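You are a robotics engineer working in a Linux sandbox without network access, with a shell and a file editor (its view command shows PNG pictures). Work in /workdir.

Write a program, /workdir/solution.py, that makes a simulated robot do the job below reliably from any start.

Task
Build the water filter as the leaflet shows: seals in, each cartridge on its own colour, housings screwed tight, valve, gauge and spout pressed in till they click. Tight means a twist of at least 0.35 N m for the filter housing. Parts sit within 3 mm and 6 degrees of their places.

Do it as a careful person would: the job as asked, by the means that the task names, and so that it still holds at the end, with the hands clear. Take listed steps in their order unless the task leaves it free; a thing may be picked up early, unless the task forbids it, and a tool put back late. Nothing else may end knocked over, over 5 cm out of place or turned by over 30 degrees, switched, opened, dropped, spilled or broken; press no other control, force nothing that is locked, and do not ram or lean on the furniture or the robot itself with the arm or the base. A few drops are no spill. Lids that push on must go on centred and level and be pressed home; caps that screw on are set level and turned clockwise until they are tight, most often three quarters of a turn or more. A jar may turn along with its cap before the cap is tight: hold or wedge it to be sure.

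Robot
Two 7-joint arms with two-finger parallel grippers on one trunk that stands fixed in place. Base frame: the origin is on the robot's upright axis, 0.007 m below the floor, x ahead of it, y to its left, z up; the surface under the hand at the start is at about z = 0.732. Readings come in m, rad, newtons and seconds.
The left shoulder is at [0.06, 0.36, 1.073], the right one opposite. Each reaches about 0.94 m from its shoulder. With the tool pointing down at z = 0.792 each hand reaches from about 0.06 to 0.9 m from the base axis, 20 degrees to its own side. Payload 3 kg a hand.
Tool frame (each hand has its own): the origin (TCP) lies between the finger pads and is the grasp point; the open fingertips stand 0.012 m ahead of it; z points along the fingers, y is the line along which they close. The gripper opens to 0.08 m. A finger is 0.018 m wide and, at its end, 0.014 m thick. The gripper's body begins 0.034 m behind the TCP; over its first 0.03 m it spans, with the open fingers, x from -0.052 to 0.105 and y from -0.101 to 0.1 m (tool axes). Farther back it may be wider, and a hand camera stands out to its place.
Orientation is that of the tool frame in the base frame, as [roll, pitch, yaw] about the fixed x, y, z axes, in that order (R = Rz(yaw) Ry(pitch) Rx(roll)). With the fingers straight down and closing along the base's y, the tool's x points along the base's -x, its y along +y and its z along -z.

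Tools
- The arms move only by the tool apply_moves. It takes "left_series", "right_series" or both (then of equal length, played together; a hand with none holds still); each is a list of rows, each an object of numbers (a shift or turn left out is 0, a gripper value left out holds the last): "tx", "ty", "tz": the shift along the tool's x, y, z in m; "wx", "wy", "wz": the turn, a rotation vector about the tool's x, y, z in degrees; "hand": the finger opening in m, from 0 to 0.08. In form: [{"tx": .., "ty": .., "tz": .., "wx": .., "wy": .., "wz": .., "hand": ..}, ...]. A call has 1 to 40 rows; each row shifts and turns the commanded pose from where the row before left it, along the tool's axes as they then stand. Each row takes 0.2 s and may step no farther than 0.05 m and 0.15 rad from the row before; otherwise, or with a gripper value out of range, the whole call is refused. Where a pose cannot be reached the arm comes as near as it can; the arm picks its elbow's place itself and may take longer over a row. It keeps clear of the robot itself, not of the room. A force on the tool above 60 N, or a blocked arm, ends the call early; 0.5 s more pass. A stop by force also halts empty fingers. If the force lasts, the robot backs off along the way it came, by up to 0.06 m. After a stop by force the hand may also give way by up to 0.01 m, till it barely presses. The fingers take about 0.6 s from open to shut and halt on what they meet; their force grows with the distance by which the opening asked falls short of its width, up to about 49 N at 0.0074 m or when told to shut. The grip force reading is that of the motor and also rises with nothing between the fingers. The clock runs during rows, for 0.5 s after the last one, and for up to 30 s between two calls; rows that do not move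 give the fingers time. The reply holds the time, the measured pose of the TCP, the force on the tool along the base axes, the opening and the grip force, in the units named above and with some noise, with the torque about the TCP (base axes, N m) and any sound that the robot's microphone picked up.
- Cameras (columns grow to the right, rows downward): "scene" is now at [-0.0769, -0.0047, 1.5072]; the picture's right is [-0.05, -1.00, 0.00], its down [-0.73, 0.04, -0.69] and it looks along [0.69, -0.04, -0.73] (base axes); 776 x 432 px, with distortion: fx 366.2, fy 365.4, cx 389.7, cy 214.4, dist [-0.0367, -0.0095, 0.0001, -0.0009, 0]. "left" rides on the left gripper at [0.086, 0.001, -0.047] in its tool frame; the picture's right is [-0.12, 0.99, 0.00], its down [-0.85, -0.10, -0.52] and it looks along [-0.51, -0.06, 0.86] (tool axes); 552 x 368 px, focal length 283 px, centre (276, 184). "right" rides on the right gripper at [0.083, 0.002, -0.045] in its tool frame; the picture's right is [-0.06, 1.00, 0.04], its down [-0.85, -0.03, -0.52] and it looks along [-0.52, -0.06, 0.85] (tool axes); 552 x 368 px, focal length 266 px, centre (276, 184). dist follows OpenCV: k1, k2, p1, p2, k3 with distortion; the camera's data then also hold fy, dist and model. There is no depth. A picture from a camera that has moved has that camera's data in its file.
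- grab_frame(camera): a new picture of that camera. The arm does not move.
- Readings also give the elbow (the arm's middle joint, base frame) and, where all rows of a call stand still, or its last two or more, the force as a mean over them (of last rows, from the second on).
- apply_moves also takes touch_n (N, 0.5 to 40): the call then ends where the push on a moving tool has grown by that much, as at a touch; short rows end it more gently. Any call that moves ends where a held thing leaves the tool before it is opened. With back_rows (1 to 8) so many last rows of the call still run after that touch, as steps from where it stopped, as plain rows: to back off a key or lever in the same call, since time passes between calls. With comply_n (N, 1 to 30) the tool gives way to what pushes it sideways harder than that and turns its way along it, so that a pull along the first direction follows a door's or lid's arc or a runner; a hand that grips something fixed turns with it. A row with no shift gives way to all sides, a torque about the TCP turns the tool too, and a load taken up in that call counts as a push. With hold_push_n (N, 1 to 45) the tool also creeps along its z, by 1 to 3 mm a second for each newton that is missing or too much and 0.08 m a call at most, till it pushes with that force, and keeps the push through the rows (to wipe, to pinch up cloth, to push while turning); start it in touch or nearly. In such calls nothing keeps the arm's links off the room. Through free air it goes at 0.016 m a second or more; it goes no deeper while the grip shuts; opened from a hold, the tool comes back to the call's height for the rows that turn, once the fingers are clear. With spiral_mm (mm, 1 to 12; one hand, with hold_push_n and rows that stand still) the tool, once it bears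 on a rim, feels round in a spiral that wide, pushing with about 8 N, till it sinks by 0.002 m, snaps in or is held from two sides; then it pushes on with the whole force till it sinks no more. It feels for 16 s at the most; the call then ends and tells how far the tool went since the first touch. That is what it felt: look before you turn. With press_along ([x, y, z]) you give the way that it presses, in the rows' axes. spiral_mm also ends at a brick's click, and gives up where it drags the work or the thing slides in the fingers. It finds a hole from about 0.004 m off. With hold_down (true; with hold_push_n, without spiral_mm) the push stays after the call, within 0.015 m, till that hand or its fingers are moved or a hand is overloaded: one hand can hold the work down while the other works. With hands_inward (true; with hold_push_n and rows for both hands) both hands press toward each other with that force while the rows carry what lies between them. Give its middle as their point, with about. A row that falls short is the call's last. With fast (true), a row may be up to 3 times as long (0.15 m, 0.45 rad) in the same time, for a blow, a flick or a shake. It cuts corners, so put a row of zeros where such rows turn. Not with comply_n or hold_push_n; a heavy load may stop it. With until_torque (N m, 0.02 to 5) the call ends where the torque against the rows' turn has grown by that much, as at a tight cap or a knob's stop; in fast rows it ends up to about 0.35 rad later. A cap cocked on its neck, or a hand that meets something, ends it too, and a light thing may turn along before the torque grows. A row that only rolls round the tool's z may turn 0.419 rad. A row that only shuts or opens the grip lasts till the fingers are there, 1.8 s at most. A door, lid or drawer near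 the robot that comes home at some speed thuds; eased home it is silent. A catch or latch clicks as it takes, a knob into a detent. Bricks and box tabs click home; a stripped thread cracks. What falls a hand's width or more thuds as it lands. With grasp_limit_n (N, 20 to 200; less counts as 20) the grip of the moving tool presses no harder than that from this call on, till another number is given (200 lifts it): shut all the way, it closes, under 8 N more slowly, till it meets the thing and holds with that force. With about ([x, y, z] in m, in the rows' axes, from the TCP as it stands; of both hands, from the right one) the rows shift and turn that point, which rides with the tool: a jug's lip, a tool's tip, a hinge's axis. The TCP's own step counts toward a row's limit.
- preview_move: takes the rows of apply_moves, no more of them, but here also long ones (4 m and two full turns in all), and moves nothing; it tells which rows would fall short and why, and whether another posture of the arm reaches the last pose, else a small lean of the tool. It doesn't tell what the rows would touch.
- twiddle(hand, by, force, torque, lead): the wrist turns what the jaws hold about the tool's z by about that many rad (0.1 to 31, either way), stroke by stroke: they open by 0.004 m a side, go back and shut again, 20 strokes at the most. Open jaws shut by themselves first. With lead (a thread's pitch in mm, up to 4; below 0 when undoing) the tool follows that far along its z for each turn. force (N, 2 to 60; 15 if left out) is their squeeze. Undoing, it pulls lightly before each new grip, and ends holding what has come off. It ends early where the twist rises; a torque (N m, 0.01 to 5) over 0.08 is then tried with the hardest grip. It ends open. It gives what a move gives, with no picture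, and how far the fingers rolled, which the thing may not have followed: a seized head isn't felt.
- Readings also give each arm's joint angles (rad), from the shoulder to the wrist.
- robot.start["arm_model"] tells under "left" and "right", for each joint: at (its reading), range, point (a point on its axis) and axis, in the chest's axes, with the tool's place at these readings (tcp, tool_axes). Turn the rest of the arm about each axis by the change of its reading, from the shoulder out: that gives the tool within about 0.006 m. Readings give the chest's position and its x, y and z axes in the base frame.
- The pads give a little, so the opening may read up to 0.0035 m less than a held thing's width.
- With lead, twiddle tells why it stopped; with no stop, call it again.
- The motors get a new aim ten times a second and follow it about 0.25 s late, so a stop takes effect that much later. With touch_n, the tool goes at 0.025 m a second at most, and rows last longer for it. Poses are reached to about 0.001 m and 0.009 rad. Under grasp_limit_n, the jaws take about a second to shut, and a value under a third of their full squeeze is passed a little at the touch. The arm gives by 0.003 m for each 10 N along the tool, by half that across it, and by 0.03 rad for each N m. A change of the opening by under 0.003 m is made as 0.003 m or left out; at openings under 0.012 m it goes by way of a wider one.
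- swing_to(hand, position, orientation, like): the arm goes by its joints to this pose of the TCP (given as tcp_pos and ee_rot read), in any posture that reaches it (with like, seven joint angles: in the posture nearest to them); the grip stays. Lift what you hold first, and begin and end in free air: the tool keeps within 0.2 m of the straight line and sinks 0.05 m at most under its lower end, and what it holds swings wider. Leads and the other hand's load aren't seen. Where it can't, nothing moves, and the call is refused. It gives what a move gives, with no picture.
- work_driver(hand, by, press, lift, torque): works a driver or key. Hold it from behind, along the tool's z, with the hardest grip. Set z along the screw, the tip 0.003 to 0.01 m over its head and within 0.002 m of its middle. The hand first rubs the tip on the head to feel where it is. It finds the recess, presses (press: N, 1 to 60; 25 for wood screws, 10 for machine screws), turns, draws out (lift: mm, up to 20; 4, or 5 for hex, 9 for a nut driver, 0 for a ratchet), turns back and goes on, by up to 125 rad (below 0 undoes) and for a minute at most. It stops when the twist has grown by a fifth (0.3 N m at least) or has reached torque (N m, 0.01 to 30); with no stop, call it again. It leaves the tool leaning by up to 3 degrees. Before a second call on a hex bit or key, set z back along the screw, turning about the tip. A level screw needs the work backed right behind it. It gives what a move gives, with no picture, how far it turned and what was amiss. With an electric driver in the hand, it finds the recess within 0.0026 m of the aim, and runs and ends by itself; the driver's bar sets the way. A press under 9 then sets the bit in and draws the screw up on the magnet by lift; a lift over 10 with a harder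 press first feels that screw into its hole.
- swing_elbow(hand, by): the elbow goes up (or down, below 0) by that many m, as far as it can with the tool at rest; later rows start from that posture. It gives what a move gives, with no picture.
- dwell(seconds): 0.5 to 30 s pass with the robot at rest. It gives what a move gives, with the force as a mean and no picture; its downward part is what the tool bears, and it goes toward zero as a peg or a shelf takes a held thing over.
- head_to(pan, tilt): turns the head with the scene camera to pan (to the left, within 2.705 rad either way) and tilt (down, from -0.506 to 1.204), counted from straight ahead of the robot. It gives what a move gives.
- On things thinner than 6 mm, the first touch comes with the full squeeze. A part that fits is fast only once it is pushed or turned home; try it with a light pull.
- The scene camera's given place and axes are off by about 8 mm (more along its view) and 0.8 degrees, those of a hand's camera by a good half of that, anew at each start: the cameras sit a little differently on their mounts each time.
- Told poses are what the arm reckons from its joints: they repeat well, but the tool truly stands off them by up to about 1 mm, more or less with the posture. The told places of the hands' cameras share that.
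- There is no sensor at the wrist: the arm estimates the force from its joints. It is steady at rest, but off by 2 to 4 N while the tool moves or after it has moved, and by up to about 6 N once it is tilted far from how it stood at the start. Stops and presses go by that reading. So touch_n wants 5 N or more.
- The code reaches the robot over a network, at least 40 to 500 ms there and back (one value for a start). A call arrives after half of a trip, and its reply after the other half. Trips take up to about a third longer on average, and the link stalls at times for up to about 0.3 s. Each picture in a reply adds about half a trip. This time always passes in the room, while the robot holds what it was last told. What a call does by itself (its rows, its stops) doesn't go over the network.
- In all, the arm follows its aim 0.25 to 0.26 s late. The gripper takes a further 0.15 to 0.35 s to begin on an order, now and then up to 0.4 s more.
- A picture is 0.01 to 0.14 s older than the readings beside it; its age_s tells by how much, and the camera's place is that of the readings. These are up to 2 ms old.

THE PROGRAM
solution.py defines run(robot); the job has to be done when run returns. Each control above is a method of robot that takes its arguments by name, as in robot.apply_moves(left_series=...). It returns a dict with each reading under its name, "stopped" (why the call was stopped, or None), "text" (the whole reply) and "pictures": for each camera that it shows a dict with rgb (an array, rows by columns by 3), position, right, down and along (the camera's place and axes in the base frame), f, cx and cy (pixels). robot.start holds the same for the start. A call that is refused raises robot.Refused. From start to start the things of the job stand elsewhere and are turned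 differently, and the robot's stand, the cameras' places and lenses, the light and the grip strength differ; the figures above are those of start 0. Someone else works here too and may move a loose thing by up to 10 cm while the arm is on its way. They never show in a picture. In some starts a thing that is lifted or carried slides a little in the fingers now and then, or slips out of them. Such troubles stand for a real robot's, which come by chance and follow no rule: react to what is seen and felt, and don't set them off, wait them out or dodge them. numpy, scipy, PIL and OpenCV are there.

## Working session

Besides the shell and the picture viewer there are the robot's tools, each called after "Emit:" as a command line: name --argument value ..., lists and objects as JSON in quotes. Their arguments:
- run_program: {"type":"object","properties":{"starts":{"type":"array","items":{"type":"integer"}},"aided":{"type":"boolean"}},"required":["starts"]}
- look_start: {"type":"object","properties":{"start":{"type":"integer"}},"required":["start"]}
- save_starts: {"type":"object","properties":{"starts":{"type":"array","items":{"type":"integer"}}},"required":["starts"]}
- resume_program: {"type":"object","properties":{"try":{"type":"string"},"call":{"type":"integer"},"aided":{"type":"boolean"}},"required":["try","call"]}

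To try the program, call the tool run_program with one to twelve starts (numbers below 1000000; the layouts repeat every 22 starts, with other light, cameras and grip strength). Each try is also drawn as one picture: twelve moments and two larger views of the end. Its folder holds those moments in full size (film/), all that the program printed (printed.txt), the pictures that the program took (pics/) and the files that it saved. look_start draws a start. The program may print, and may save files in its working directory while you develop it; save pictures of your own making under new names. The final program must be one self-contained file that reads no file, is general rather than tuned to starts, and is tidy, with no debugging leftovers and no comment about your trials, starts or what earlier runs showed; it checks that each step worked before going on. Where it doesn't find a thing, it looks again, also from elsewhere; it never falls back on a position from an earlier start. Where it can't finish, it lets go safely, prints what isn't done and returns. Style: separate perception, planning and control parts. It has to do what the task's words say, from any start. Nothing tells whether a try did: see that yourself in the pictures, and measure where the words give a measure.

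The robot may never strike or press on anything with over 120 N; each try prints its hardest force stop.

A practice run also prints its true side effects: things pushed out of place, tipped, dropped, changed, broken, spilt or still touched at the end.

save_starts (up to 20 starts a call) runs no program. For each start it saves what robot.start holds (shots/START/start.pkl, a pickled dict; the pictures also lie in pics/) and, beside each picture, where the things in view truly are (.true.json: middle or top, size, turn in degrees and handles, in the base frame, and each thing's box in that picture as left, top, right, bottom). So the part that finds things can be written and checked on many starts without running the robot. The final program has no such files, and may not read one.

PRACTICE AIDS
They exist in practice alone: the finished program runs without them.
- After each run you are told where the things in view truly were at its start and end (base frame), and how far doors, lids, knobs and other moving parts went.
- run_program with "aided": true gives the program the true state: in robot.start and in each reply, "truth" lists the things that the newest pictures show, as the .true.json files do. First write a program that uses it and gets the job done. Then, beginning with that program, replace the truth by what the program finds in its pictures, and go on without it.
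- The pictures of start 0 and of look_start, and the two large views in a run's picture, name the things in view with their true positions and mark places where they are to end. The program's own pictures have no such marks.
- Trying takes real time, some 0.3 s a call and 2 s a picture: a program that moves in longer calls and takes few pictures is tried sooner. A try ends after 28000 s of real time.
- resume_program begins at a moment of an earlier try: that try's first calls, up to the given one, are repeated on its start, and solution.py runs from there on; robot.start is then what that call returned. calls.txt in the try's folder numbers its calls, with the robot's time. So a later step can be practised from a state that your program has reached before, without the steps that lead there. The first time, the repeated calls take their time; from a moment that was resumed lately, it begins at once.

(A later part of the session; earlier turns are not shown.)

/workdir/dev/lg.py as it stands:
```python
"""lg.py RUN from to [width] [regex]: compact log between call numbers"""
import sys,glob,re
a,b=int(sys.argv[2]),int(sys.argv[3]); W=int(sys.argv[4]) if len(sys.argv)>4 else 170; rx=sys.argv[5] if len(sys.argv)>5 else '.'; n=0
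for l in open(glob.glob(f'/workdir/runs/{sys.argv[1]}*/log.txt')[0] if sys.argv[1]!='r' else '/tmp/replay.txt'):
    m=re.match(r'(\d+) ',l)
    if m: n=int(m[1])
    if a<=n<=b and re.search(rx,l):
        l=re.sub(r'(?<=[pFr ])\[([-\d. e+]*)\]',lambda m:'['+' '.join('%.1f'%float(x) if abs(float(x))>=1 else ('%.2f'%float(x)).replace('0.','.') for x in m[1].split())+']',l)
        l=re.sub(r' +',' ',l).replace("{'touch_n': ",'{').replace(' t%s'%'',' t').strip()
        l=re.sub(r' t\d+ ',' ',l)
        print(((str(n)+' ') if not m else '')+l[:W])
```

```bash
cd /workdir && python dev/lg.py 027 134 160 118 'rows|refresh' | sed "s/'until_torque': //; s/\['stopped in//; s/(right hand).*//"; python dev/lg.py 027 160 224 140 'relocate|pick|refresh|grip 0|stopped'; python dev/lg.py 027 0 500 230 'above|60 N|force stop|blocked'
```

```text
134 r rows9 {0.7} p[489.7 182.1 869.7] F[5.1 2.9 1.5] T[-0.16 0.42 0.12] w56.1 ['stops so far: 1, the 
136 r rows1 p[489.6 181.5 869.6] F[1.2 -1.3 .70] T[0.11 0.26 0.13] w66.2 ['stops so far: 1, the hardest at 60 N']
137 r rows9 p[489.7 181.1 869.7] F[.70 .50 -.20] T[-0.05 0.11 -0.08] w66.2 ['stops so far: 1, the hardest at 60 N']
139 r rows1 p[489.2 182.0 869.8] F[-4.5 -7.2 17.5] T[-0.03 0.15 0. ] w55.7 ['stops so far: 1, the hardest at 60 N']
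140 r rows12 {0.45} p[489.0 182.0 869.4] F[-4.6 -5.6 14.2] T[ 0.01 -0.31 0.17] w55.7 ['stops so far: 1
141 refresh base moved [.49 .22 .08] 0.2deg sup 0.66 like 0.47 TE [-.16 -.68 -.16] yaw -17.0 tilt 0
142 r rows1 p[489.0 182.0 869.4] F[-4.6 -5.5 14.3] T[ 0. -0.29 0.14] w55.7 ['stops so far: 1, the hardest at 60 N']
143 r rows12 {0.45} p[489.0 182.1 869.1] F[-1.8 -2.5 16.2] T[-0.2 -0.26 -0.04] w55.7 ['stops so far: 1
144 refresh base moved [-.10 -.33 -.56] 0.1deg sup 0.71 like 0.91 TE [-.05 -.34 .41] yaw -17.0 tilt 0
145 r rows1 p[489.0 182.1 869.1] F[-2.0 -2.5 16.2] T[-0.16 -0.23 -0.07] w55.7 ['stops so far: 1, the hardest at 60 N']
146 r rows12 {0.45} p[489.0 182.2 868.9] F[1.3 -.10 .10] T[ 0.41 0.09 -0.02] w55.7 ['stops so far: 1, 
147 refresh base moved [.06 .02 .32] 0.2deg sup 0.71 like 0.91 TE [-.10 -.35 .09] yaw -17.0 tilt 0
148 r rows1 p[489.0 182.2 868.9] F[-3.2 -6.4 17.4] T[ 0.12 0.28 -0.05] w55.7 ['stops so far: 1, the hardest at 60 N']
149 r rows9 {0.7} p[489.0 182.1 868.9] F[1.9 2.0 -.40] T[ 0.1 -0.18 -0.01] w55.7 ['stops so far: 1, th
150 refresh base moved [.05 -.10 .03] 0.1deg sup 0.71 like 0.91 TE [-1.1 -.24 .06] yaw -17.0 tilt 0
152 r rows2 p[489.2 181.9 928.8] F[1.0 1.0 -.60] T[0.12 0.13 0.02] w65.5 ['stops so far: 1, the hardest at 60 N']
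155 refresh base moved [-.29 -.17 -.18] 0.2deg sup 0.73 like 0.86 TE [-.86 -1.1 .24] yaw -17.0 tilt 0
155 refresh housing moved [-.99 .05 -2.4] 0.8deg sup 0.57 like 0.94 [.28 21.8 29.7] r[.68 -.54 -135.0] TE [.14 -.95 .91] y
162 relocate valve moved [.16 .57 -1.3] 4.1deg TE [-.04 -.12 .10] yaw -168.0 tilt 90
162 pick ['right tilt 90 w33 cost 0.9', 'right tilt 90 w33 cost 10.2']
165 refresh valve moved [.01 .60 .18] 0.6deg sup 0.67 like 0.84 TE [-.05 -.71 -.08] yaw -168.0 tilt 90
166 r rows2 {7.0} p[423.7 -21.2 731.5] F[-.60 .10 -.50] T[0.11 0.04 0.16] w46.7 ['stops so far: 1, the hardest at 60 N', "stopped in row 2 (
167 r grip 0 p[423.7 -21.3 731.5] F[-.60 .10 -.40] T[0.1 0.04 0.17] w31.7 ['stops so far: 1, the hardest at 60 N']
171 r rows5 {7.0} p[461.2 -160.7 732.0] F[1.7 -1.5 1.0] T[0.28 0.16 0.16] w31.7 ['stops so far: 1, the hardest at 60 N', "stopped in row 5 (
179 relocate valve moved [1.3 -.38 -.84] 5.4deg TE [-.82 .57 -.76] yaw 176.0 tilt 90
179 pick ['right tilt 78 w10 cost 1.3', 'right tilt 78 w10 cost 11.1']
182 refresh valve moved [-.30 .65 .13] 0.4deg sup 0.71 like 0.86 TE [-.53 -.09 -.89] yaw 176.0 tilt 90
184 r grip 0 p[453.0 -189.6 732.9] F[-.10 -.30 -.60] T[0.09 0.1 0.16] w8.3 ['stops so far: 1, the hardest at 60 N']
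196 relocate valve moved [-.02 -1.1 -1.4] 6.0deg TE [.03 -.26 -.69] yaw 80.0 tilt 90
196 pick ['right tilt 78 w10 cost 1.3', 'right tilt 78 w10 cost 11.0']
199 refresh valve moved [-.55 .19 -.00] 0.3deg sup 0.72 like 0.90 TE [.59 -.45 -.69] yaw 80.0 tilt 90
200 r rows2 {7.0} p[464.6 -78.5 732.5] F[.10 .60 .40] T[ 0.08 -0.06 0.1 ] w23.2 ['stops so far: 1, the hardest at 60 N', "stopped in row 2 (
201 r grip 0 p[464.6 -78.5 732.5] F[.10 .80 .60] T[ 0.08 -0.04 0.1 ] w8.3 ['stops so far: 1, the hardest at 60 N']
213 relocate valve moved [.60 -.76 -1.2] 4.2deg TE [-.31 -.31 -.78] yaw 89.0 tilt 90
213 pick ['right tilt 90 w33 cost 0.8', 'right tilt 90 w33 cost 10.1']
216 refresh valve moved [.92 -.69 .02] 1.6deg sup 0.73 like 0.89 TE [-1.2 .37 -.80] yaw 89.0 tilt 90
218 r grip 0 p[475.3 -104.6 731.1] F[1.0 -.30 .50] T[0.19 0.06 0.08] w31.7 ['stops so far: 1, the hardest at 60 N']
59 l rows6 {7.0} p[508.4 200.6 771.1] F[-.10 1.7 1.8] T[-0.13 -0.08 -0.02] w5.5 ['stops so far: 1, the hardest at 60 N', 'stopped in row 6 (left hand): F passed its limit at 60 N (the readings are from after the stop); the command
60 l grip 12 p[508.8 200.7 771.3] F[1.3 1.6 1.9] T[ 0.03 -0.04 0.08] w12.4 ['stops so far: 1, the hardest at 60 N']
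61 l rows2 p[512.1 200.9 830.8] F[2.4 1.7 .90] T[-0.24 0.35 0.1 ] w12.4 ['stops so far: 1, the hardest at 60 N']
62 l grip 22 p[512.2 200.8 830.9] F[2.3 1.6 1.6] T[-0.24 0.3 0.01] w22.5 ['stops so far: 1, the hardest at 60 N']
63 l swing p[489.8 182.4 838.6] F[2.9 2.9 1.4] T[-0.15 0.26 -0.03] w22.5 ['stops so far: 1, the hardest at 60 N'] q[ 0.16 0.22 0.21 2.52 -0.1 0.41 -0.36]
65 l rows2 p[489.9 181.2 779.9] F[.90 .80 .90] T[-0.05 0.05 0.01] w22.5 ['stops so far: 1, the hardest at 60 N']
66 l rows8 {35.0} p[489.3 180.7 759.8] F[-3.0 3.1 14.7] T[-0.09 0.33 0.03] w22.5 ['stops so far: 1, the hardest at 60 N']
67 l rows13 p[489.6 181.7 779.1] F[3.1 1.3 2.1] T[-0.11 0.39 0.05] w22.5 ['stops so far: 1, the hardest at 60 N']
68 l rows8 {35.0} p[489.3 181.4 760.0] F[-3.0 4.3 14.6] T[-0.24 0.13 0.18] w22.8 ['stops so far: 1, the hardest at 60 N']
69 l rows3 p[489.6 181.5 839.2] F[2.3 1.6 1.6] T[-0.19 0.15 0. ] w22.5 ['stops so far: 1, the hardest at 60 N']
71 l swing p[529.1 169.7 895.8] F[1.6 .70 2.3] T[-0.04 0.13 0.04] w22.5 ['stops so far: 1, the hardest at 60 N'] q[ 0.48 0.17 -0.11 2.36 0.18 0.63 -0.13]
72 l swing p[520.9 177.6 838.8] F[2.1 2.3 1.9] T[-0.14 0.11 0.09] w22.5 ['stops so far: 1, the hardest at 60 N'] q[ 0.36 0.36 -0.03 2.21 0.21 0.84 -1.29]
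74 l grip 63 p[520.9 177.6 838.8] F[2.2 2.2 1.9] T[-0.14 0.11 0.08] w62.6 ['stops so far: 1, the hardest at 60 N']
75 l swing p[660.0 214.8 918.8] F[.50 1.9 3.3] T[-0.26 0.06 0.08] w62.6 ['stops so far: 1, the hardest at 60 N'] q[ 0.21 0.36 0.02 2.01 0.04 0.7 -2.02]
76 l swing p[740.9 278.4 862.0] F[1.6 1.2 1.0] T[-0.12 0.14 0.09] w62.6 ['stops so far: 1, the hardest at 60 N'] q[ 0.11 0.61 0.01 1.81 -0.12 0.56 -2.75]
78 l rows2 {7.0} p[751.5 279.7 803.8] F[2.7 1.3 2.6] T[-0.16 0.26 0.17] w62.6 ['stops so far: 1, the hardest at 60 N']
79 l grip 0 p[751.5 279.6 804.0] F[2.7 1.3 2.6] T[-0.16 0.28 0.17] w39.8 ['stops so far: 1, the hardest at 60 N']
80 l rows5 p[751.8 280.2 874.8] F[.90 2.3 .70] T[-0.35 0.07 0.11] w39.8 ['stops so far: 1, the hardest at 60 N']
81 l swing p[488.5 182.2 938.9] F[2.1 3.2 .30] T[-0.32 0.35 0.11] w39.8 ['stops so far: 1, the hardest at 60 N'] q[ 0.37 0.03 0.04 2.38 -0.09 0.9 -0.35]
82 r swing p[474.1 49.7 828.5] F[-1.5 -.90 1.5] T[ 0.05 -0.25 -0.4 ] w80.0 ['stops so far: 1, the hardest at 60 N'] q[ 0.28 0.61 0.25 2.25 2.09 1.11 -0.33]
85 l rows3 {12} p[487.8 182.3 859.7] F[.80 .90 2.8] T[-0.12 0.05 -0.05] w39.8 ['stops so far: 1, the hardest at 60 N']
88 l rows20 {7.0} p[488.5 181.3 832.2] F[.50 3.2 6.7] T[-0.42 0.29 0.28] w39.8 ['stops so far: 1, the hardest at 60 N']
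89 l grip 47 p[488.8 181.3 831.2] F[2.0 2.0 4.2] T[-0.29 0.13 0.14] w46.9 ['stops so far: 1, the hardest at 60 N']
90 l rows2 p[497.3 172.8 890.5] F[.60 2.3 1.5] T[-0.24 0.08 0.11] w46.9 ['stops so far: 1, the hardest at 60 N']
92 l swing p[522.2 170.5 939.9] F[.50 1.3 1.1] T[-0.16 0.02 0.05] w46.9 ['stops so far: 1, the hardest at 60 N'] q[ 0.38 0.25 0.04 2.05 -0.08 1.24 1.46]
94 l grip 80 p[522.1 170.7 939.8] F[.30 1.6 1.2] T[-0.17 0. 0.03] w79.8 ['stops so far: 1, the hardest at 60 N']
95 r swing p[299.7 -500.0 1157.3] F[-.20 -1.3 .90] T[0.15 0.05 0.07] w80.0 ['stops so far: 1, the hardest at 60 N'] q[-0.26 -0.94 -0.19 2.61 -0.15 1.46 -0.36]
96 l swing p[371.7 -261.6 805.7] F[2.8 1.7 2.3] T[-0.21 0.42 0.03] w79.8 ['stops so far: 1, the hardest at 60 N'] q[ 0.77 0.79 0.38 1.72 -0.81 0.58 -1.22]
98 l rows2 {7.0} p[385.1 -269.4 749.6] F[1.2 1.9 3.8] T[-0.13 0.22 0.03] w79.8 ['stops so far: 1, the hardest at 60 N']
99 l grip 0 p[385.0 -269.2 749.3] F[1.3 2.1 3.7] T[-0.17 0.23 0.01] w55.0 ['stops so far: 1, the hardest at 60 N']
100 l rows5 p[385.0 -268.5 819.2] F[2.8 .50 .70] T[-0.1 0.27 0.1 ] w55.0 ['stops so far: 1, the hardest at 60 N']
101 l swing p[500.9 188.0 1081.7] F[1.8 1.1 1.1] T[ 0.31 -0.1 -0.21] w55.0 ['stops so far: 1, the hardest at 60 N'] q[-0.43 0.34 0.61 1.78 0.47 1.92 -2.45]
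102 l swing p[490.4 182.3 986.1] F[1.8 2.6 -.20] T[ 0.17 -0.02 -0.11] w55.0 ['stops so far: 1, the hardest at 60 N'] q[-0.45 0.65 0.64 1.77 0.46 1.92 -2.44]
103 r swing p[524.7 -221.2 1062.5] F[-.10 -1.7 1.4] T[ 0.07 -0.17 0.06] w80.0 ['stops so far: 1, the hardest at 60 N'] q[-0.02 -0.22 0.18 2.38 0.62 0.96 -0.86]
104 r swing p[473.1 72.8 858.1] F[.20 -1.2 3.7] T[ 0.05 -0.34 -0.25] w80.0 ['stops so far: 1, the hardest at 60 N'] q[ 0.21 0.49 0.54 2.16 1.41 0.46 -1.37]
107 l rows4 {12} p[491.1 181.4 883.6] F[2.5 1.4 1.9] T[ 0.36 -0.28 -0.11] w55.0 ['stops so far: 1, the hardest at 60 N']
110 l rows6 {7.0} p[491.0 181.9 875.6] F[1.9 2.8 1.9] T[ 0.37 -0.26 -0.07] w55.0 ['stops so far: 1, the hardest at 60 N']
111 l grip 66 p[491.0 181.7 874.4] F[1.2 2.3 2.1] T[ 0.15 -0.33 0.01] w66.0 ['stops so far: 1, the hardest at 60 N']
112 l rows2 p[542.5 209.1 888.0] F[2.4 2.1 1.1] T[ 0.17 -0.12 -0.1 ] w66.0 ['stops so far: 1, the hardest at 60 N']
113 r grip 66 p[473.2 72.5 858.2] F[-.90 .00 2.3] T[ 0.07 -0.32 -0.3 ] w66.0 ['stops so far: 1, the hardest at 60 N']
114 l swing p[559.9 216.3 936.3] F[.80 2.9 .10] T[ 0.09 -0.08 0.04] w66.0 ['stops so far: 1, the hardest at 60 N'] q[-0.4 0.83 0.58 1.52 0.31 1.89 -2.46]
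115 l swing p[300.1 500.1 1157.5] F[2.8 1.8 2.2] T[-0.14 0.17 0.15] w66.0 ['stops so far: 1, the hardest at 60 N'] q[-0.26 -0.94 -0.19 2.61 -0.15 1.46 -1.55]
116 r swing p[483.5 134.4 952.0] F[-3.4 .00 .50] T[ 0.24 -0.62 -0.47] w66.0 ['stops so far: 1, the hardest at 60 N'] q[ 0.27 0.41 0.53 2.02 0.96 0.58 -1.72]
117 r swing p[488.1 179.2 934.1] F[.20 -1.7 .70] T[ 0.22 -0.13 0.1 ] w66.0 ['stops so far: 1, the hardest at 60 N'] q[ 0.53 0.61 0.45 1.62 -0.3 0.97 -2.83]
119 r rows2 {7.0} p[489.2 181.1 873.8] F[1.3 -.40 2.1] T[0.26 0.09 0.09] w66.0 ['stops so far: 1, the hardest at 60 N']
120 r grip 0 p[488.4 181.5 873.8] F[-.90 -1.4 1.7] T[0.23 0.13 0. ] w57.0 ['stops so far: 1, the hardest at 60 N']
121 r rows1 p[488.4 181.5 873.8] F[-2.1 -3.3 7.2] T[ 0.17 0.17 -0.02] w57.0 ['stops so far: 1, the hardest at 60 N']
122 r rows9 {'until_torque': 0.7} p[489.8 182.1 872.4] F[4.6 4.2 -.20] T[-0.17 0.21 0.09] w57.0 ['stops so far: 1, the hardest at 60 N']
123 r grip 66 p[489.9 182.3 872.4] F[1.3 1.1 -.60] T[0.13 0.12 0.1 ] w66.0 ['stops so far: 1, the hardest at 60 N']
124 r rows1 p[488.8 181.2 872.5] F[.90 1.2 -.10] T[0.15 0.17 0.14] w66.0 ['stops so far: 1, the hardest at 60 N']
125 r rows9 p[488.9 180.6 872.2] F[.60 .50 .10] T[ 0.02 -0.1 0.21] w66.0 ['stops so far: 1, the hardest at 60 N']
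126 r grip 0 p[488.9 181.8 873.1] F[.80 1.2 2.7] T[-0.07 -0.09 0.21] w56.8 ['stops so far: 1, the hardest at 60 N']
127 r rows1 p[489.0 181.8 873.1] F[-.20 -.20 6.5] T[-0.1 -0.07 0.23] w56.8 ['stops so far: 1, the hardest at 60 N']
128 r rows9 {'until_torque': 0.7} p[489.0 181.9 871.4] F[.40 3.4 .70] T[-0.28 -0.05 0.05] w56.8 ['stops so far: 1, the hardest at 60 N']
129 r grip 66 p[489.0 182.0 871.4] F[-1.1 -.20 -.70] T[ 0.08 -0.1 0.09] w65.8 ['stops so far: 1, the hardest at 60 N']
130 r rows1 p[489.3 181.2 871.6] F[.70 .40 -.40] T[-0.01 0.15 0.03] w65.8 ['stops so far: 1, the hardest at 60 N']
131 r rows9 p[489.2 181.6 871.5] F[1.3 -1.6 -.70] T[0.28 0.15 0.37] w65.8 ['stops so far: 1, the hardest at 60 N']
132 r grip 0 p[488.7 181.9 871.3] F[1.0 -1.9 -.10] T[0.26 0.22 0.19] w56.1 ['stops so far: 1, the hardest at 60 N']
133 r rows1 p[488.7 181.9 871.3] F[-.20 -3.9 5.7] T[0.19 0.27 0.21] w56.1 ['stops so far: 1, the hardest at 60 N']
134 r rows9 {'until_torque': 0.7} p[489.7 182.1 869.7] F[5.1 2.9 1.5] T[-0.16 0.42 0.12] w56.1 ['stops so far: 1, the hardest at 60 N']
135 r grip 66 p[489.6 182.3 869.5] F[1.9 -1.0 .70] T[0.15 0.34 0.14] w66.2 ['stops so far: 1, the hardest at 60 N']
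136 r rows1 p[489.6 181.5 869.6] F[1.2 -1.3 .70] T[0.11 0.26 0.13] w66.2 ['stops so far: 1, the hardest at 60 N']
137 r rows9 p[489.7 181.1 869.7] F[.70 .50 -.20] T[-0.05 0.11 -0.08] w66.2 ['stops so far: 1, the hardest at 60 N']
138 r grip 0 p[489.1 181.9 869.8] F[.40 -.50 .20] T[ 0.14 0.09 -0.07] w55.7 ['stops so far: 1, the hardest at 60 N']
139 r rows1 p[489.2 182.0 869.8] F[-4.5 -7.2 17.5] T[-0.03 0.15 0. ] w55.7 ['stops so far: 1, the hardest at 60 N']
140 r rows12 {'until_torque': 0.45} p[489.0 182.0 869.4] F[-4.6 -5.6 14.2] T[ 0.01 -0.31 0.17] w55.7 ['stops so far: 1, the hardest at 60 N']
142 r rows1 p[489.0 182.0 869.4] F[-4.6 -5.5 14.3] T[ 0. -0.29 0.14] w55.7 ['stops so far: 1, the hardest at 60 N']
143 r rows12 {'until_torque': 0.45} p[489.0 182.1 869.1] F[-1.8 -2.5 16.2] T[-0.2 -0.26 -0.04] w55.7 ['stops so far: 1, the hardest at 60 N']
145 r rows1 p[489.0 182.1 869.1] F[-2.0 -2.5 16.2] T[-0.16 -0.23 -0.07] w55.7 ['stops so far: 1, the hardest at 60 N']
146 r rows12 {'until_torque': 0.45} p[489.0 182.2 868.9] F[1.3 -.10 .10] T[ 0.41 0.09 -0.02] w55.7 ['stops so far: 1, the hardest at 60 N', 'stopped in row 10 (right hand): the torque grew by the amount asked; the commanded pose i
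148 r rows1 p[489.0 182.2 868.9] F[-3.2 -6.4 17.4] T[ 0.12 0.28 -0.05] w55.7 ['stops so far: 1, the hardest at 60 N']
149 r rows9 {'until_torque': 0.7} p[489.0 182.1 868.9] F[1.9 2.0 -.40] T[ 0.1 -0.18 -0.01] w55.7 ['stops so far: 1, the hardest at 60 N', 'stopped in row 3 (right hand): the torque grew by the amount asked; the commanded pose is n
151 r grip 66 p[489.1 181.9 868.8] F[1.2 -.50 .50] T[0.34 0.06 0.1 ] w65.5 ['stops so far: 1, the hardest at 60 N']
152 r rows2 p[489.2 181.9 928.8] F[1.0 1.0 -.60] T[0.12 0.13 0.02] w65.5 ['stops so far: 1, the hardest at 60 N']
154 r swing p[512.5 169.6 967.7] F[1.7 -.90 .40] T[0.21 0.15 0.09] w65.5 ['stops so far: 1, the hardest at 60 N'] q[0.68 0.54 0.17 1.6 0.14 0.97 1.51]
156 r swing p[499.5 104.9 973.3] F[.60 1.1 .20] T[0.05 0. 0.1 ] w65.5 ['stops so far: 1, the hardest at 60 N'] q[0.62 0.46 0.2 1.67 0.01 1.16 0.75]
157 r swing p[456.3 11.8 851.0] F[-.80 -.90 -.10] T[0.17 0.18 0.22] w65.5 ['stops so far: 1, the hardest at 60 N'] q[ 0.59 0.61 0.19 1.75 -0.1 1.34 -0.01]
159 r swing p[487.2 -37.2 846.7] F[.20 -.10 -.10] T[ 0.23 0.18 -0.02] w65.5 ['stops so far: 1, the hardest at 60 N'] q[ 0.44 0.55 0.16 1.87 0.1 1.2 -1.86]
161 r swing p[383.4 15.6 845.2] F[1.9 -1.5 .10] T[ 0.29 0.17 -0.03] w65.5 ['stops so far: 1, the hardest at 60 N'] q[ 0.64 0.31 0.33 2.35 -1.03 0.76 -2.9 ]
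163 r grip 47 p[383.7 15.3 845.3] F[2.0 -1.7 .10] T[ 0.29 0.19 -0.01] w46.7 ['stops so far: 1, the hardest at 60 N']
164 r swing p[428.3 -20.7 790.8] F[.00 1.2 .70] T[-0.08 0.04 0.2 ] w46.7 ['stops so far: 1, the hardest at 60 N'] q[ 0.36 0.45 0.34 2.33 -0.25 0.46 -0.86]
166 r rows2 {7.0} p[423.7 -21.2 731.5] F[-.60 .10 -.50] T[0.11 0.04 0.16] w46.7 ['stops so far: 1, the hardest at 60 N', "stopped in row 2 (right hand): F changed by as much as was asked; the commanded pose now lies on the row's l
167 r grip 0 p[423.7 -21.3 731.5] F[-.60 .10 -.40] T[0.1 0.04 0.17] w31.7 ['stops so far: 1, the hardest at 60 N']
< truncated lines 121-195 >
... at 60 N'] q[ 0.27 0.22 0.23 2.37 -0.24 0.82 -0.96]
273 r swing p[440.9 -100.0 837.7] F[-.20 -.10 -.40] T[ 0.04 -0.16 0.11] w40.7 ['stops so far: 1, the hardest at 60 N'] q[ 0.38 0.32 0.33 2.32 -0.69 0.91 1.55]
275 r swing p[490.2 -115.7 845.9] F[.50 -.50 -1.1] T[0.07 0.22 0.19] w40.7 ['stops so far: 1, the hardest at 60 N'] q[ 0.54 0.4 0.09 2.13 -0.46 1.04 -2.62]
277 r grip 24 p[490.1 -115.6 846.0] F[.80 -.90 -1.2] T[0.13 0.26 0.14] w23.7 ['stops so far: 1, the hardest at 60 N']
278 r swing p[459.3 -177.6 790.6] F[.80 1.3 1.1] T[0.17 0.06 0.12] w23.7 ['stops so far: 1, the hardest at 60 N'] q[ 0.18 0.35 0.25 2.44 -0.43 0.57 -0.7 ]
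280 r rows2 {7.0} p[452.9 -189.6 732.2] F[.40 -.30 1.5] T[ 0.36 -0.06 0.1 ] w23.7 ['stops so far: 1, the hardest at 60 N', "stopped in row 2 (right hand): F changed by as much as was asked; the commanded pose now lies on the row's
281 r grip 0 p[453.2 -190.1 732.3] F[.10 .30 .30] T[ 0.23 -0.03 0.05] w8.3 ['stops so far: 1, the hardest at 60 N']
282 r rows5 p[453.0 -190.4 802.1] F[.40 1.4 -.70] T[-0.09 -0.03 0.03] w8.3 ['stops so far: 1, the hardest at 60 N']
283 r swing p[451.9 -190.7 802.5] F[2.6 -.50 -.40] T[ 0.13 0.24 -0.12] w8.3 ['stops so far: 1, the hardest at 60 N'] q[ 0.38 0.27 0.04 2.54 -0.44 0.48 -0.67]
284 r rows2 {7.0} p[452.3 -190.3 740.9] F[-1.0 -1.3 .10] T[ 0.26 -0.12 0.16] w8.3 ['stops so far: 1, the hardest at 60 N']
285 r rows5 {7.0} p[452.4 -190.4 732.4] F[2.4 .00 2.4] T[0.09 0.28 0.26] w8.3 ['stops so far: 1, the hardest at 60 N']
286 r grip 18 p[452.1 -190.2 731.5] F[2.9 .00 1.2] T[0.05 0.31 0.22] w17.3 ['stops so far: 1, the hardest at 60 N']
287 r rows2 p[453.4 -177.8 789.9] F[1.4 .40 -.30] T[0.1 0.07 0.01] w17.3 ['stops so far: 1, the hardest at 60 N']
288 r swing p[470.1 -156.8 862.0] F[1.5 1.8 .50] T[-0.01 0.2 -0.02] w17.3 ['stops so far: 1, the hardest at 60 N'] q[ 0.31 0.22 0.18 2.36 -0.23 0.83 -0.97]
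290 r swing p[441.3 -99.9 838.3] F[1.6 -.20 -.50] T[ 0.06 -0.01 0.01] w17.3 ['stops so far: 1, the hardest at 60 N'] q[ 0.38 0.32 0.34 2.32 -0.69 0.91 1.55]
292 r swing p[490.4 -115.4 846.1] F[.70 -.80 .00] T[-0.01 0.12 0.05] w17.3 ['stops so far: 1, the hardest at 60 N'] q[ 0.55 0.41 0.08 2.12 -0.45 1.05 -2.62]
294 r grip 24 p[490.4 -115.6 845.9] F[.80 -.70 -.10] T[-0.02 0.12 0.05] w23.2 ['stops so far: 1, the hardest at 60 N']
295 r swing p[462.1 -176.8 790.2] F[.30 -.40 -1.3] T[0.01 0.2 0.19] w23.2 ['stops so far: 1, the hardest at 60 N'] q[ 0.18 0.37 0.26 2.41 -0.44 0.62 -0.69]
297 r rows2 {7.0} p[454.9 -188.4 732.9] F[-.20 -.10 .50] T[0.02 0.1 0.23] w23.2 ['stops so far: 1, the hardest at 60 N']
298 r grip 0 p[454.9 -188.5 732.8] F[-.10 -.30 .40] T[0.03 0.09 0.22] w8.5 ['stops so far: 1, the hardest at 60 N']
299 r rows5 p[455.0 -188.7 801.6] F[1.6 -.10 1.4] T[0.05 0.09 0.15] w8.5 ['stops so far: 1, the hardest at 60 N']
300 r swing p[451.5 -190.3 803.1] F[1.2 .80 .10] T[-0.17 0.14 -0.04] w8.5 ['stops so far: 1, the hardest at 60 N'] q[ 0.37 0.27 0.05 2.54 -0.45 0.47 -0.67]
301 r rows2 {7.0} p[451.8 -190.0 740.9] F[1.0 -.80 1.6] T[ 0.17 -0.05 0.21] w8.3 ['stops so far: 1, the hardest at 60 N']
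302 r rows5 {7.0} p[451.3 -190.4 732.7] F[.80 -1.9 2.9] T[0.29 0.1 0.14] w8.3 ['stops so far: 1, the hardest at 60 N']
303 r grip 18 p[451.4 -190.4 731.6] F[1.1 -.50 -.50] T[0.23 0.1 0.14] w17.3 ['stops so far: 1, the hardest at 60 N']
304 r rows2 p[452.2 -177.7 790.5] F[1.7 .00 -1.1] T[ 0.06 0.25 -0.01] w17.3 ['stops so far: 1, the hardest at 60 N']
305 r swing p[468.7 -157.2 861.5] F[.70 .70 -.60] T[ 0.05 0.14 -0.02] w17.3 ['stops so far: 1, the hardest at 60 N'] q[ 0.31 0.21 0.18 2.37 -0.24 0.82 -0.96]
307 r swing p[440.9 -99.7 837.9] F[1.7 -1.8 -.50] T[0. 0.06 0.07] w17.3 ['stops so far: 1, the hardest at 60 N'] q[ 0.4 0.32 0.32 2.32 -0.69 0.9 1.55]
309 r swing p[488.9 -115.7 845.6] F[2.4 -.70 -1.4] T[-0.01 0.18 -0.02] w17.3 ['stops so far: 1, the hardest at 60 N'] q[ 0.52 0.41 0.11 2.13 -0.46 1.05 -2.61]
311 r grip 24 p[489.0 -115.7 845.8] F[2.4 -.80 -1.4] T[ 0. 0.17 -0.01] w23.2 ['stops so far: 1, the hardest at 60 N']
312 r swing p[460.3 -178.4 790.6] F[.50 .70 -1.3] T[0.01 0.24 0.06] w23.2 ['stops so far: 1, the hardest at 60 N'] q[ 0.18 0.35 0.24 2.44 -0.45 0.58 -0.7 ]
314 r rows2 {7.0} p[453.4 -191.1 732.3] F[-2.2 .60 3.1] T[ 0. -0.11 0.19] w23.2 ['stops so far: 1, the hardest at 60 N']
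315 r grip 0 p[453.7 -191.4 732.5] F[-.80 -.50 1.4] T[-0.12 -0.05 0.14] w8.3 ['stops so far: 1, the hardest at 60 N']
316 r rows5 p[453.9 -191.3 802.3] F[1.6 .50 -.60] T[-0.08 0.1 0.01] w8.3 ['stops so far: 1, the hardest at 60 N']
317 r swing p[451.6 -190.0 803.0] F[.40 -.10 -1.2] T[0.08 0.1 0.07] w8.3 ['stops so far: 1, the hardest at 60 N'] q[ 0.37 0.27 0.05 2.54 -0.45 0.47 -0.66]
318 r rows2 {7.0} p[452.2 -190.2 740.7] F[.70 .70 -.60] T[0.03 0.2 0.2 ] w8.3 ['stops so far: 1, the hardest at 60 N']
319 r rows5 {7.0} p[452.0 -190.6 732.5] F[1.9 -1.0 2.7] T[0.28 0.34 0.12] w8.3 ['stops so far: 1, the hardest at 60 N']
320 r grip 18 p[451.7 -190.6 731.6] F[2.4 -1.5 1.6] T[0.3 0.27 0.03] w17.3 ['stops so far: 1, the hardest at 60 N']
321 r rows2 p[452.3 -177.6 790.4] F[.10 .10 .50] T[-0.01 0.08 -0.08] w17.3 ['stops so far: 1, the hardest at 60 N']
322 r swing p[504.9 -140.8 980.6] F[1.2 .20 -.80] T[-0.06 0.23 -0.05] w17.3 ['stops so far: 1, the hardest at 60 N'] q[ 0.34 0.06 0.23 2.23 -0.41 1.07 -1.67]
324 r swing p[409.3 -61.3 954.3] F[.30 .20 -.60] T[-0.03 -0.11 0.2 ] w17.3 ['stops so far: 1, the hardest at 60 N'] q[ 0.5 0.08 0.27 2.25 -0.21 1.15 1.04]
326 r swing p[576.1 -318.2 902.0] F[-.80 .80 1.1] T[ 0.2 -0.22 -0.04] w17.3 ['stops so far: 1, the hardest at 60 N'] q[ 0.01 0.67 -0.09 1.59 0.38 1.78 -1.09]
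328 r swing p[299.8 -500.2 1157.4] F[.40 -.60 1.2] T[ 0.05 -0.07 0.08] w17.3 ['stops so far: 1, the hardest at 60 N'] q[-0.25 -0.94 -0.19 2.61 -0.15 1.46 -1.55]
329 l swing p[502.2 585.3 1063.0] F[2.2 .30 2.6] T[-0.31 0.4 0.02] w66.0 ['stops so far: 1, the hardest at 60 N'] q[-0.07 -0.33 -0.4 2.57 -0.68 0.47 -2.18]
331 l swing p[457.8 358.1 1058.1] F[2.7 3.7 .50] T[-0.37 0.24 0.25] w66.0 ['stops so far: 1, the hardest at 60 N'] q[ 0.11 -0.34 -0.03 2.44 -0.21 1.22 -1.3 ]
333 l swing p[676.8 359.9 1028.5] F[2.1 1.2 1.8] T[-0.14 0.23 -0.03] w66.0 ['stops so far: 1, the hardest at 60 N'] q[-0.09 0.19 0.09 1.96 0.01 0.88 0.09]
335 l swing p[693.8 148.4 1053.8] F[1.7 2.2 3.5] T[-0.15 0.13 -0.09] w66.0 ['stops so far: 1, the hardest at 60 N'] q[-0.06 0.36 0.34 1.69 0.29 1.04 0.95]
337 l swing p[536.6 28.1 1063.9] F[1.5 1.4 .70] T[-0.03 0.1 0.03] w66.0 ['stops so far: 1, the hardest at 60 N'] q[0.08 0.43 0.53 1.54 0.09 1.64 0.71]
339 l swing p[300.1 500.2 1157.5] F[4.2 2.0 .80] T[-0.08 0.4 0.04] w66.0 ['stops so far: 1, the hardest at 60 N'] q[-0.28 -0.94 -0.17 2.61 -0.14 1.46 0.83]
340 r swing p[478.2 -668.4 1042.9] F[.60 -.80 .50] T[0.04 0.1 0.26] w17.3 ['stops so far: 1, the hardest at 60 N'] q[-0.24 -0.21 -0.41 2.52 -0.66 0.39 -1.66]
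342 r swing p[508.8 -501.0 1057.7] F[2.7 -1.7 -.80] T[ 0.25 0.23 -0.12] w17.3 ['stops so far: 1, the hardest at 60 N'] q[-0.13 -0.29 -0.14 2.47 -0.23 0.81 -2.51]
344 r swing p[720.1 -468.0 1036.1] F[1.0 -.80 .90] T[-0.09 0.07 0.04] w17.3 ['stops so far: 1, the hardest at 60 N'] q[-0.07 0.21 -0.11 2.15 -0.27 0.14 -2.27]
346 r swing p[688.4 -97.7 1035.6] F[.80 -2.2 1.2] T[0.1 0.03 0.1 ] w17.3 ['stops so far: 1, the hardest at 60 N'] q[ 0.17 0.26 0.15 2.12 -0.64 -0.01 -3.11]
348 r swing p[468.6 -155.3 1057.3] F[1.2 .70 .60] T[ 0.1 -0.15 -0.05] w17.3 ['stops so far: 1, the hardest at 60 N'] q[ 0.22 -0.21 0.32 2.33 -0.22 1.12 -1.79]
350 r swing p[470.8 -156.2 860.7] F[.30 -.20 -1.9] T[ 0.03 -0.04 0.14] w17.3 ['stops so far: 1, the hardest at 60 N'] q[ 0.28 0.22 0.21 2.36 -0.25 0.82 -0.95]
352 r swing p[443.2 -99.9 837.6] F[2.5 -1.2 -1.5] T[0.21 0.27 0.04] w17.3 ['stops so far: 1, the hardest at 60 N'] q[ 0.4 0.33 0.31 2.31 -0.68 0.91 1.54]
354 r swing p[491.9 -115.5 845.0] F[1.6 -.20 -1.1] T[ 0.03 0.07 -0.01] w17.3 ['stops so far: 1, the hardest at 60 N'] q[ 0.54 0.41 0.09 2.12 -0.46 1.04 -2.62]
356 r grip 24 p[491.9 -115.5 845.1] F[1.5 -.10 -1.0] T[0.02 0.07 0. ] w23.2 ['stops so far: 1, the hardest at 60 N']
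357 r swing p[461.6 -177.7 790.1] F[1.5 .10 -.20] T[0.02 0.11 0.17] w23.2 ['stops so far: 1, the hardest at 60 N'] q[ 0.15 0.36 0.27 2.43 -0.44 0.6 -0.7 ]
359 r rows2 {7.0} p[454.1 -190.1 732.6] F[1.0 -.50 1.3] T[ 0.19 -0.04 0.2 ] w23.2 ['stops so far: 1, the hardest at 60 N', "stopped in row 2 (right hand): F changed by as much as was asked; the commanded pose now lies on the row's
360 r grip 0 p[454.1 -190.2 732.6] F[1.2 -.80 1.0] T[ 0.17 -0.03 0.18] w8.3 ['stops so far: 1, the hardest at 60 N']
361 r rows5 p[454.1 -191.0 801.6] F[.70 .40 -1.5] T[0.03 0.03 0.19] w8.3 ['stops so far: 1, the hardest at 60 N']
362 r swing p[452.1 -190.1 803.1] F[.70 -1.1 -1.2] T[0.19 0.08 0.17] w8.3 ['stops so far: 1, the hardest at 60 N'] q[ 0.37 0.27 0.05 2.54 -0.44 0.48 -0.68]
363 r rows2 {7.0} p[452.3 -190.2 740.5] F[-.90 .60 .40] T[-0.01 -0.03 0.21] w8.3 ['stops so far: 1, the hardest at 60 N']
364 r rows5 {7.0} p[452.5 -190.5 732.6] F[-1.2 -.50 3.0] T[0.07 0.16 0.23] w8.3 ['stops so far: 1, the hardest at 60 N']
365 r grip 18 p[452.3 -190.5 731.7] F[.40 .90 -.20] T[-0.02 0.13 0.18] w17.3 ['stops so far: 1, the hardest at 60 N']
366 r rows2 p[453.9 -178.2 790.2] F[1.0 -1.0 -1.1] T[0.16 0.11 0.18] w17.3 ['stops so far: 1, the hardest at 60 N']
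367 r swing p[470.2 -157.2 860.5] F[.40 .10 -2.0] T[ 0.04 -0.05 0.07] w17.3 ['stops so far: 1, the hardest at 60 N'] q[ 0.31 0.22 0.18 2.36 -0.24 0.82 -0.97]
369 r swing p[441.7 -100.0 837.8] F[1.4 .80 -1.8] T[-0.03 0.09 0.2 ] w17.3 ['stops so far: 1, the hardest at 60 N'] q[ 0.41 0.32 0.3 2.32 -0.68 0.9 1.55]
371 r swing p[490.8 -115.2 845.5] F[.40 .50 .20] T[0.01 0.06 0.13] w17.3 ['stops so far: 1, the hardest at 60 N'] q[ 0.52 0.41 0.11 2.12 -0.46 1.05 -2.62]
373 r grip 24 p[490.7 -115.7 845.7] F[.50 .00 .10] T[0.05 0.08 0.12] w23.2 ['stops so far: 1, the hardest at 60 N']
374 r swing p[461.3 -177.7 790.4] F[-.90 -.20 -1.0] T[0.16 0.03 0.24] w23.2 ['stops so far: 1, the hardest at 60 N'] q[ 0.16 0.36 0.27 2.43 -0.44 0.6 -0.71]
376 r rows2 {7.0} p[455.0 -190.5 732.8] F[.80 .60 .20] T[-0.05 0.16 0.14] w23.2 ['stops so far: 1, the hardest at 60 N', "stopped in row 2 (right hand): F changed by as much as was asked; the commanded pose now lies on the row's l
377 r grip 0 p[455.0 -190.5 732.8] F[.90 .70 .10] T[-0.05 0.19 0.14] w8.3 ['stops so far: 1, the hardest at 60 N']
378 r rows5 p[453.7 -191.3 801.9] F[1.3 .30 -1.8] T[ 0.08 0.23 -0.2 ] w8.0 ['stops so far: 1, the hardest at 60 N']
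379 r swing p[452.4 -190.5 802.5] F[-.40 .40 .00] T[-0.01 -0.15 0.08] w8.0 ['stops so far: 1, the hardest at 60 N'] q[ 0.37 0.27 0.05 2.54 -0.45 0.48 -0.67]
380 r rows2 {7.0} p[451.9 -190.5 757.6] F[1.2 -.20 .50] T[0.01 0.14 0.05] w7.8 ['stops so far: 1, the hardest at 60 N', "stopped in row 2 (right hand): F changed by as much as was asked; the commanded pose now lies on the row's li
381 r grip 18 p[451.9 -190.5 757.7] F[1.2 -.10 .60] T[0.01 0.15 0.05] w17.9 ['stops so far: 1, the hardest at 60 N']
382 r rows2 p[453.0 -177.9 816.4] F[.80 .30 .50] T[0.01 0.16 0.16] w17.9 ['stops so far: 1, the hardest at 60 N']
383 r swing p[469.4 -157.1 860.8] F[.30 -.90 -.30] T[0.05 0.13 0.04] w17.9 ['stops so far: 1, the hardest at 60 N'] q[ 0.33 0.22 0.17 2.36 -0.23 0.82 -0.96]
385 r swing p[490.1 -116.2 846.1] F[-.80 -1.0 -2.1] T[ 0.06 -0.12 0.07] w17.9 ['stops so far: 1, the hardest at 60 N'] q[ 0.53 0.4 0.09 2.13 -0.46 1.05 -2.62]
387 r swing p[409.3 -95.4 821.3] F[2.9 .40 -1.1] T[-0.09 0.37 0.03] w17.9 ['stops so far: 1, the hardest at 60 N'] q[ 0.3 0.42 0.55 2.33 -1.02 1.12 1.16]
389 r grip 47 p[409.3 -95.3 821.3] F[3.0 .40 -1.0] T[-0.09 0.38 0.03] w46.9 ['stops so far: 1, the hardest at 60 N']
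390 r swing p[470.1 -158.3 789.1] F[1.1 -.70 -1.1] T[0.01 0.11 0.08] w46.9 ['stops so far: 1, the hardest at 60 N'] q[ 0.25 0.38 0.21 2.39 -0.45 0.58 -0.63]
392 r rows2 {7.0} p[464.5 -171.3 732.2] F[.10 1.0 1.0] T[0. 0.06 0.35] w46.9 ['stops so far: 1, the hardest at 60 N', "stopped in row 2 (right hand): F changed by as much as was asked; the commanded pose now lies on the row's line
393 r grip 0 p[464.5 -171.4 732.2] F[.50 .90 .70] T[-0.01 0.05 0.36] w31.7 ['stops so far: 1, the hardest at 60 N']
394 r rows5 p[464.3 -172.3 800.7] F[1.5 -.90 .40] T[0.17 0.22 0.14] w31.7 ['stops so far: 1, the hardest at 60 N']
395 r swing p[461.7 -161.1 802.7] F[.90 -.80 -1.3] T[-0.03 0.05 0.03] w31.7 ['stops so far: 1, the hardest at 60 N'] q[ 0.37 0.31 0.1 2.46 -0.44 0.52 -0.63]
396 r rows2 {7.0} p[461.7 -161.0 740.4] F[1.9 .00 .60] T[-0.01 0.28 0.12] w31.7 ['stops so far: 1, the hardest at 60 N']
397 r rows5 {7.0} p[461.8 -160.8 732.6] F[.30 -1.1 3.2] T[0.18 0.18 0.07] w31.7 ['stops so far: 1, the hardest at 60 N']
398 r grip 41 p[461.9 -160.9 731.5] F[.50 -1.8 .40] T[0.34 0.18 0.02] w40.7 ['stops so far: 1, the hardest at 60 N']
399 r rows2 p[463.1 -148.9 789.7] F[1.5 -.20 -1.8] T[0.08 0.14 0.11] w40.7 ['stops so far: 1, the hardest at 60 N']
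400 r swing p[469.6 -156.4 861.6] F[-.50 .20 -.30] T[ 0.01 -0.01 0.16] w40.7 ['stops so far: 1, the hardest at 60 N'] q[ 0.28 0.22 0.22 2.36 -0.24 0.83 -0.96]
402 r swing p[441.9 -99.4 837.3] F[1.3 -2.5 .80] T[0.37 0.17 0.09] w40.7 ['stops so far: 1, the hardest at 60 N'] q[ 0.41 0.33 0.31 2.31 -0.69 0.91 1.55]
404 r swing p[490.1 -115.3 845.1] F[.20 -.10 -.50] T[0.12 0.05 0.11] w40.7 ['stops so far: 1, the hardest at 60 N'] q[ 0.54 0.41 0.09 2.13 -0.45 1.04 -2.62]
406 r grip 24 p[490.2 -115.4 845.6] F[.00 .50 -.20] T[ 0.15 -0.03 0.08] w23.7 ['stops so far: 1, the hardest at 60 N']
407 r swing p[461.5 -178.2 790.1] F[2.9 1.1 -.60] T[-0.17 0.47 0.02] w23.7 ['stops so far: 1, the hardest at 60 N'] q[ 0.15 0.37 0.27 2.42 -0.44 0.61 -0.71]
409 r rows2 {7.0} p[454.3 -189.7 732.8] F[.30 .80 1.3] T[0. 0.03 0.21] w23.7 ['stops so far: 1, the hardest at 60 N', "stopped in row 2 (right hand): F changed by as much as was asked; the commanded pose now lies on the row's line
410 r grip 0 p[454.4 -189.6 732.8] F[.50 .80 1.5] T[0.01 0.03 0.21] w8.3 ['stops so far: 1, the hardest at 60 N']
411 r rows5 p[453.4 -190.9 802.4] F[1.9 -.40 -1.2] T[ 0.2 0.43 -0.13] w8.3 ['stops so far: 1, the hardest at 60 N']
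412 r swing p[452.0 -190.3 802.4] F[1.7 -.50 -.90] T[0.12 0.25 0.16] w8.3 ['stops so far: 1, the hardest at 60 N'] q[ 0.37 0.27 0.05 2.54 -0.45 0.48 -0.67]
413 r rows2 {7.0} p[452.1 -190.2 740.3] F[1.6 .50 .70] T[0.07 0.16 0.24] w8.3 ['stops so far: 1, the hardest at 60 N']
414 r rows5 {7.0} p[452.2 -189.9 732.7] F[1.5 -.10 .80] T[0.06 0.14 0.34] w8.3 ['stops so far: 1, the hardest at 60 N', "stopped in row 5 (right hand): F changed by as much as was asked; the commanded pose now lies on the row's li
415 r grip 18 p[452.2 -189.9 732.7] F[1.5 -.20 .80] T[0.07 0.14 0.33] w17.3 ['stops so far: 1, the hardest at 60 N']
416 r rows2 p[452.2 -177.9 791.6] F[1.1 .50 .50] T[0.05 0.15 0.05] w17.3 ['stops so far: 1, the hardest at 60 N']
```

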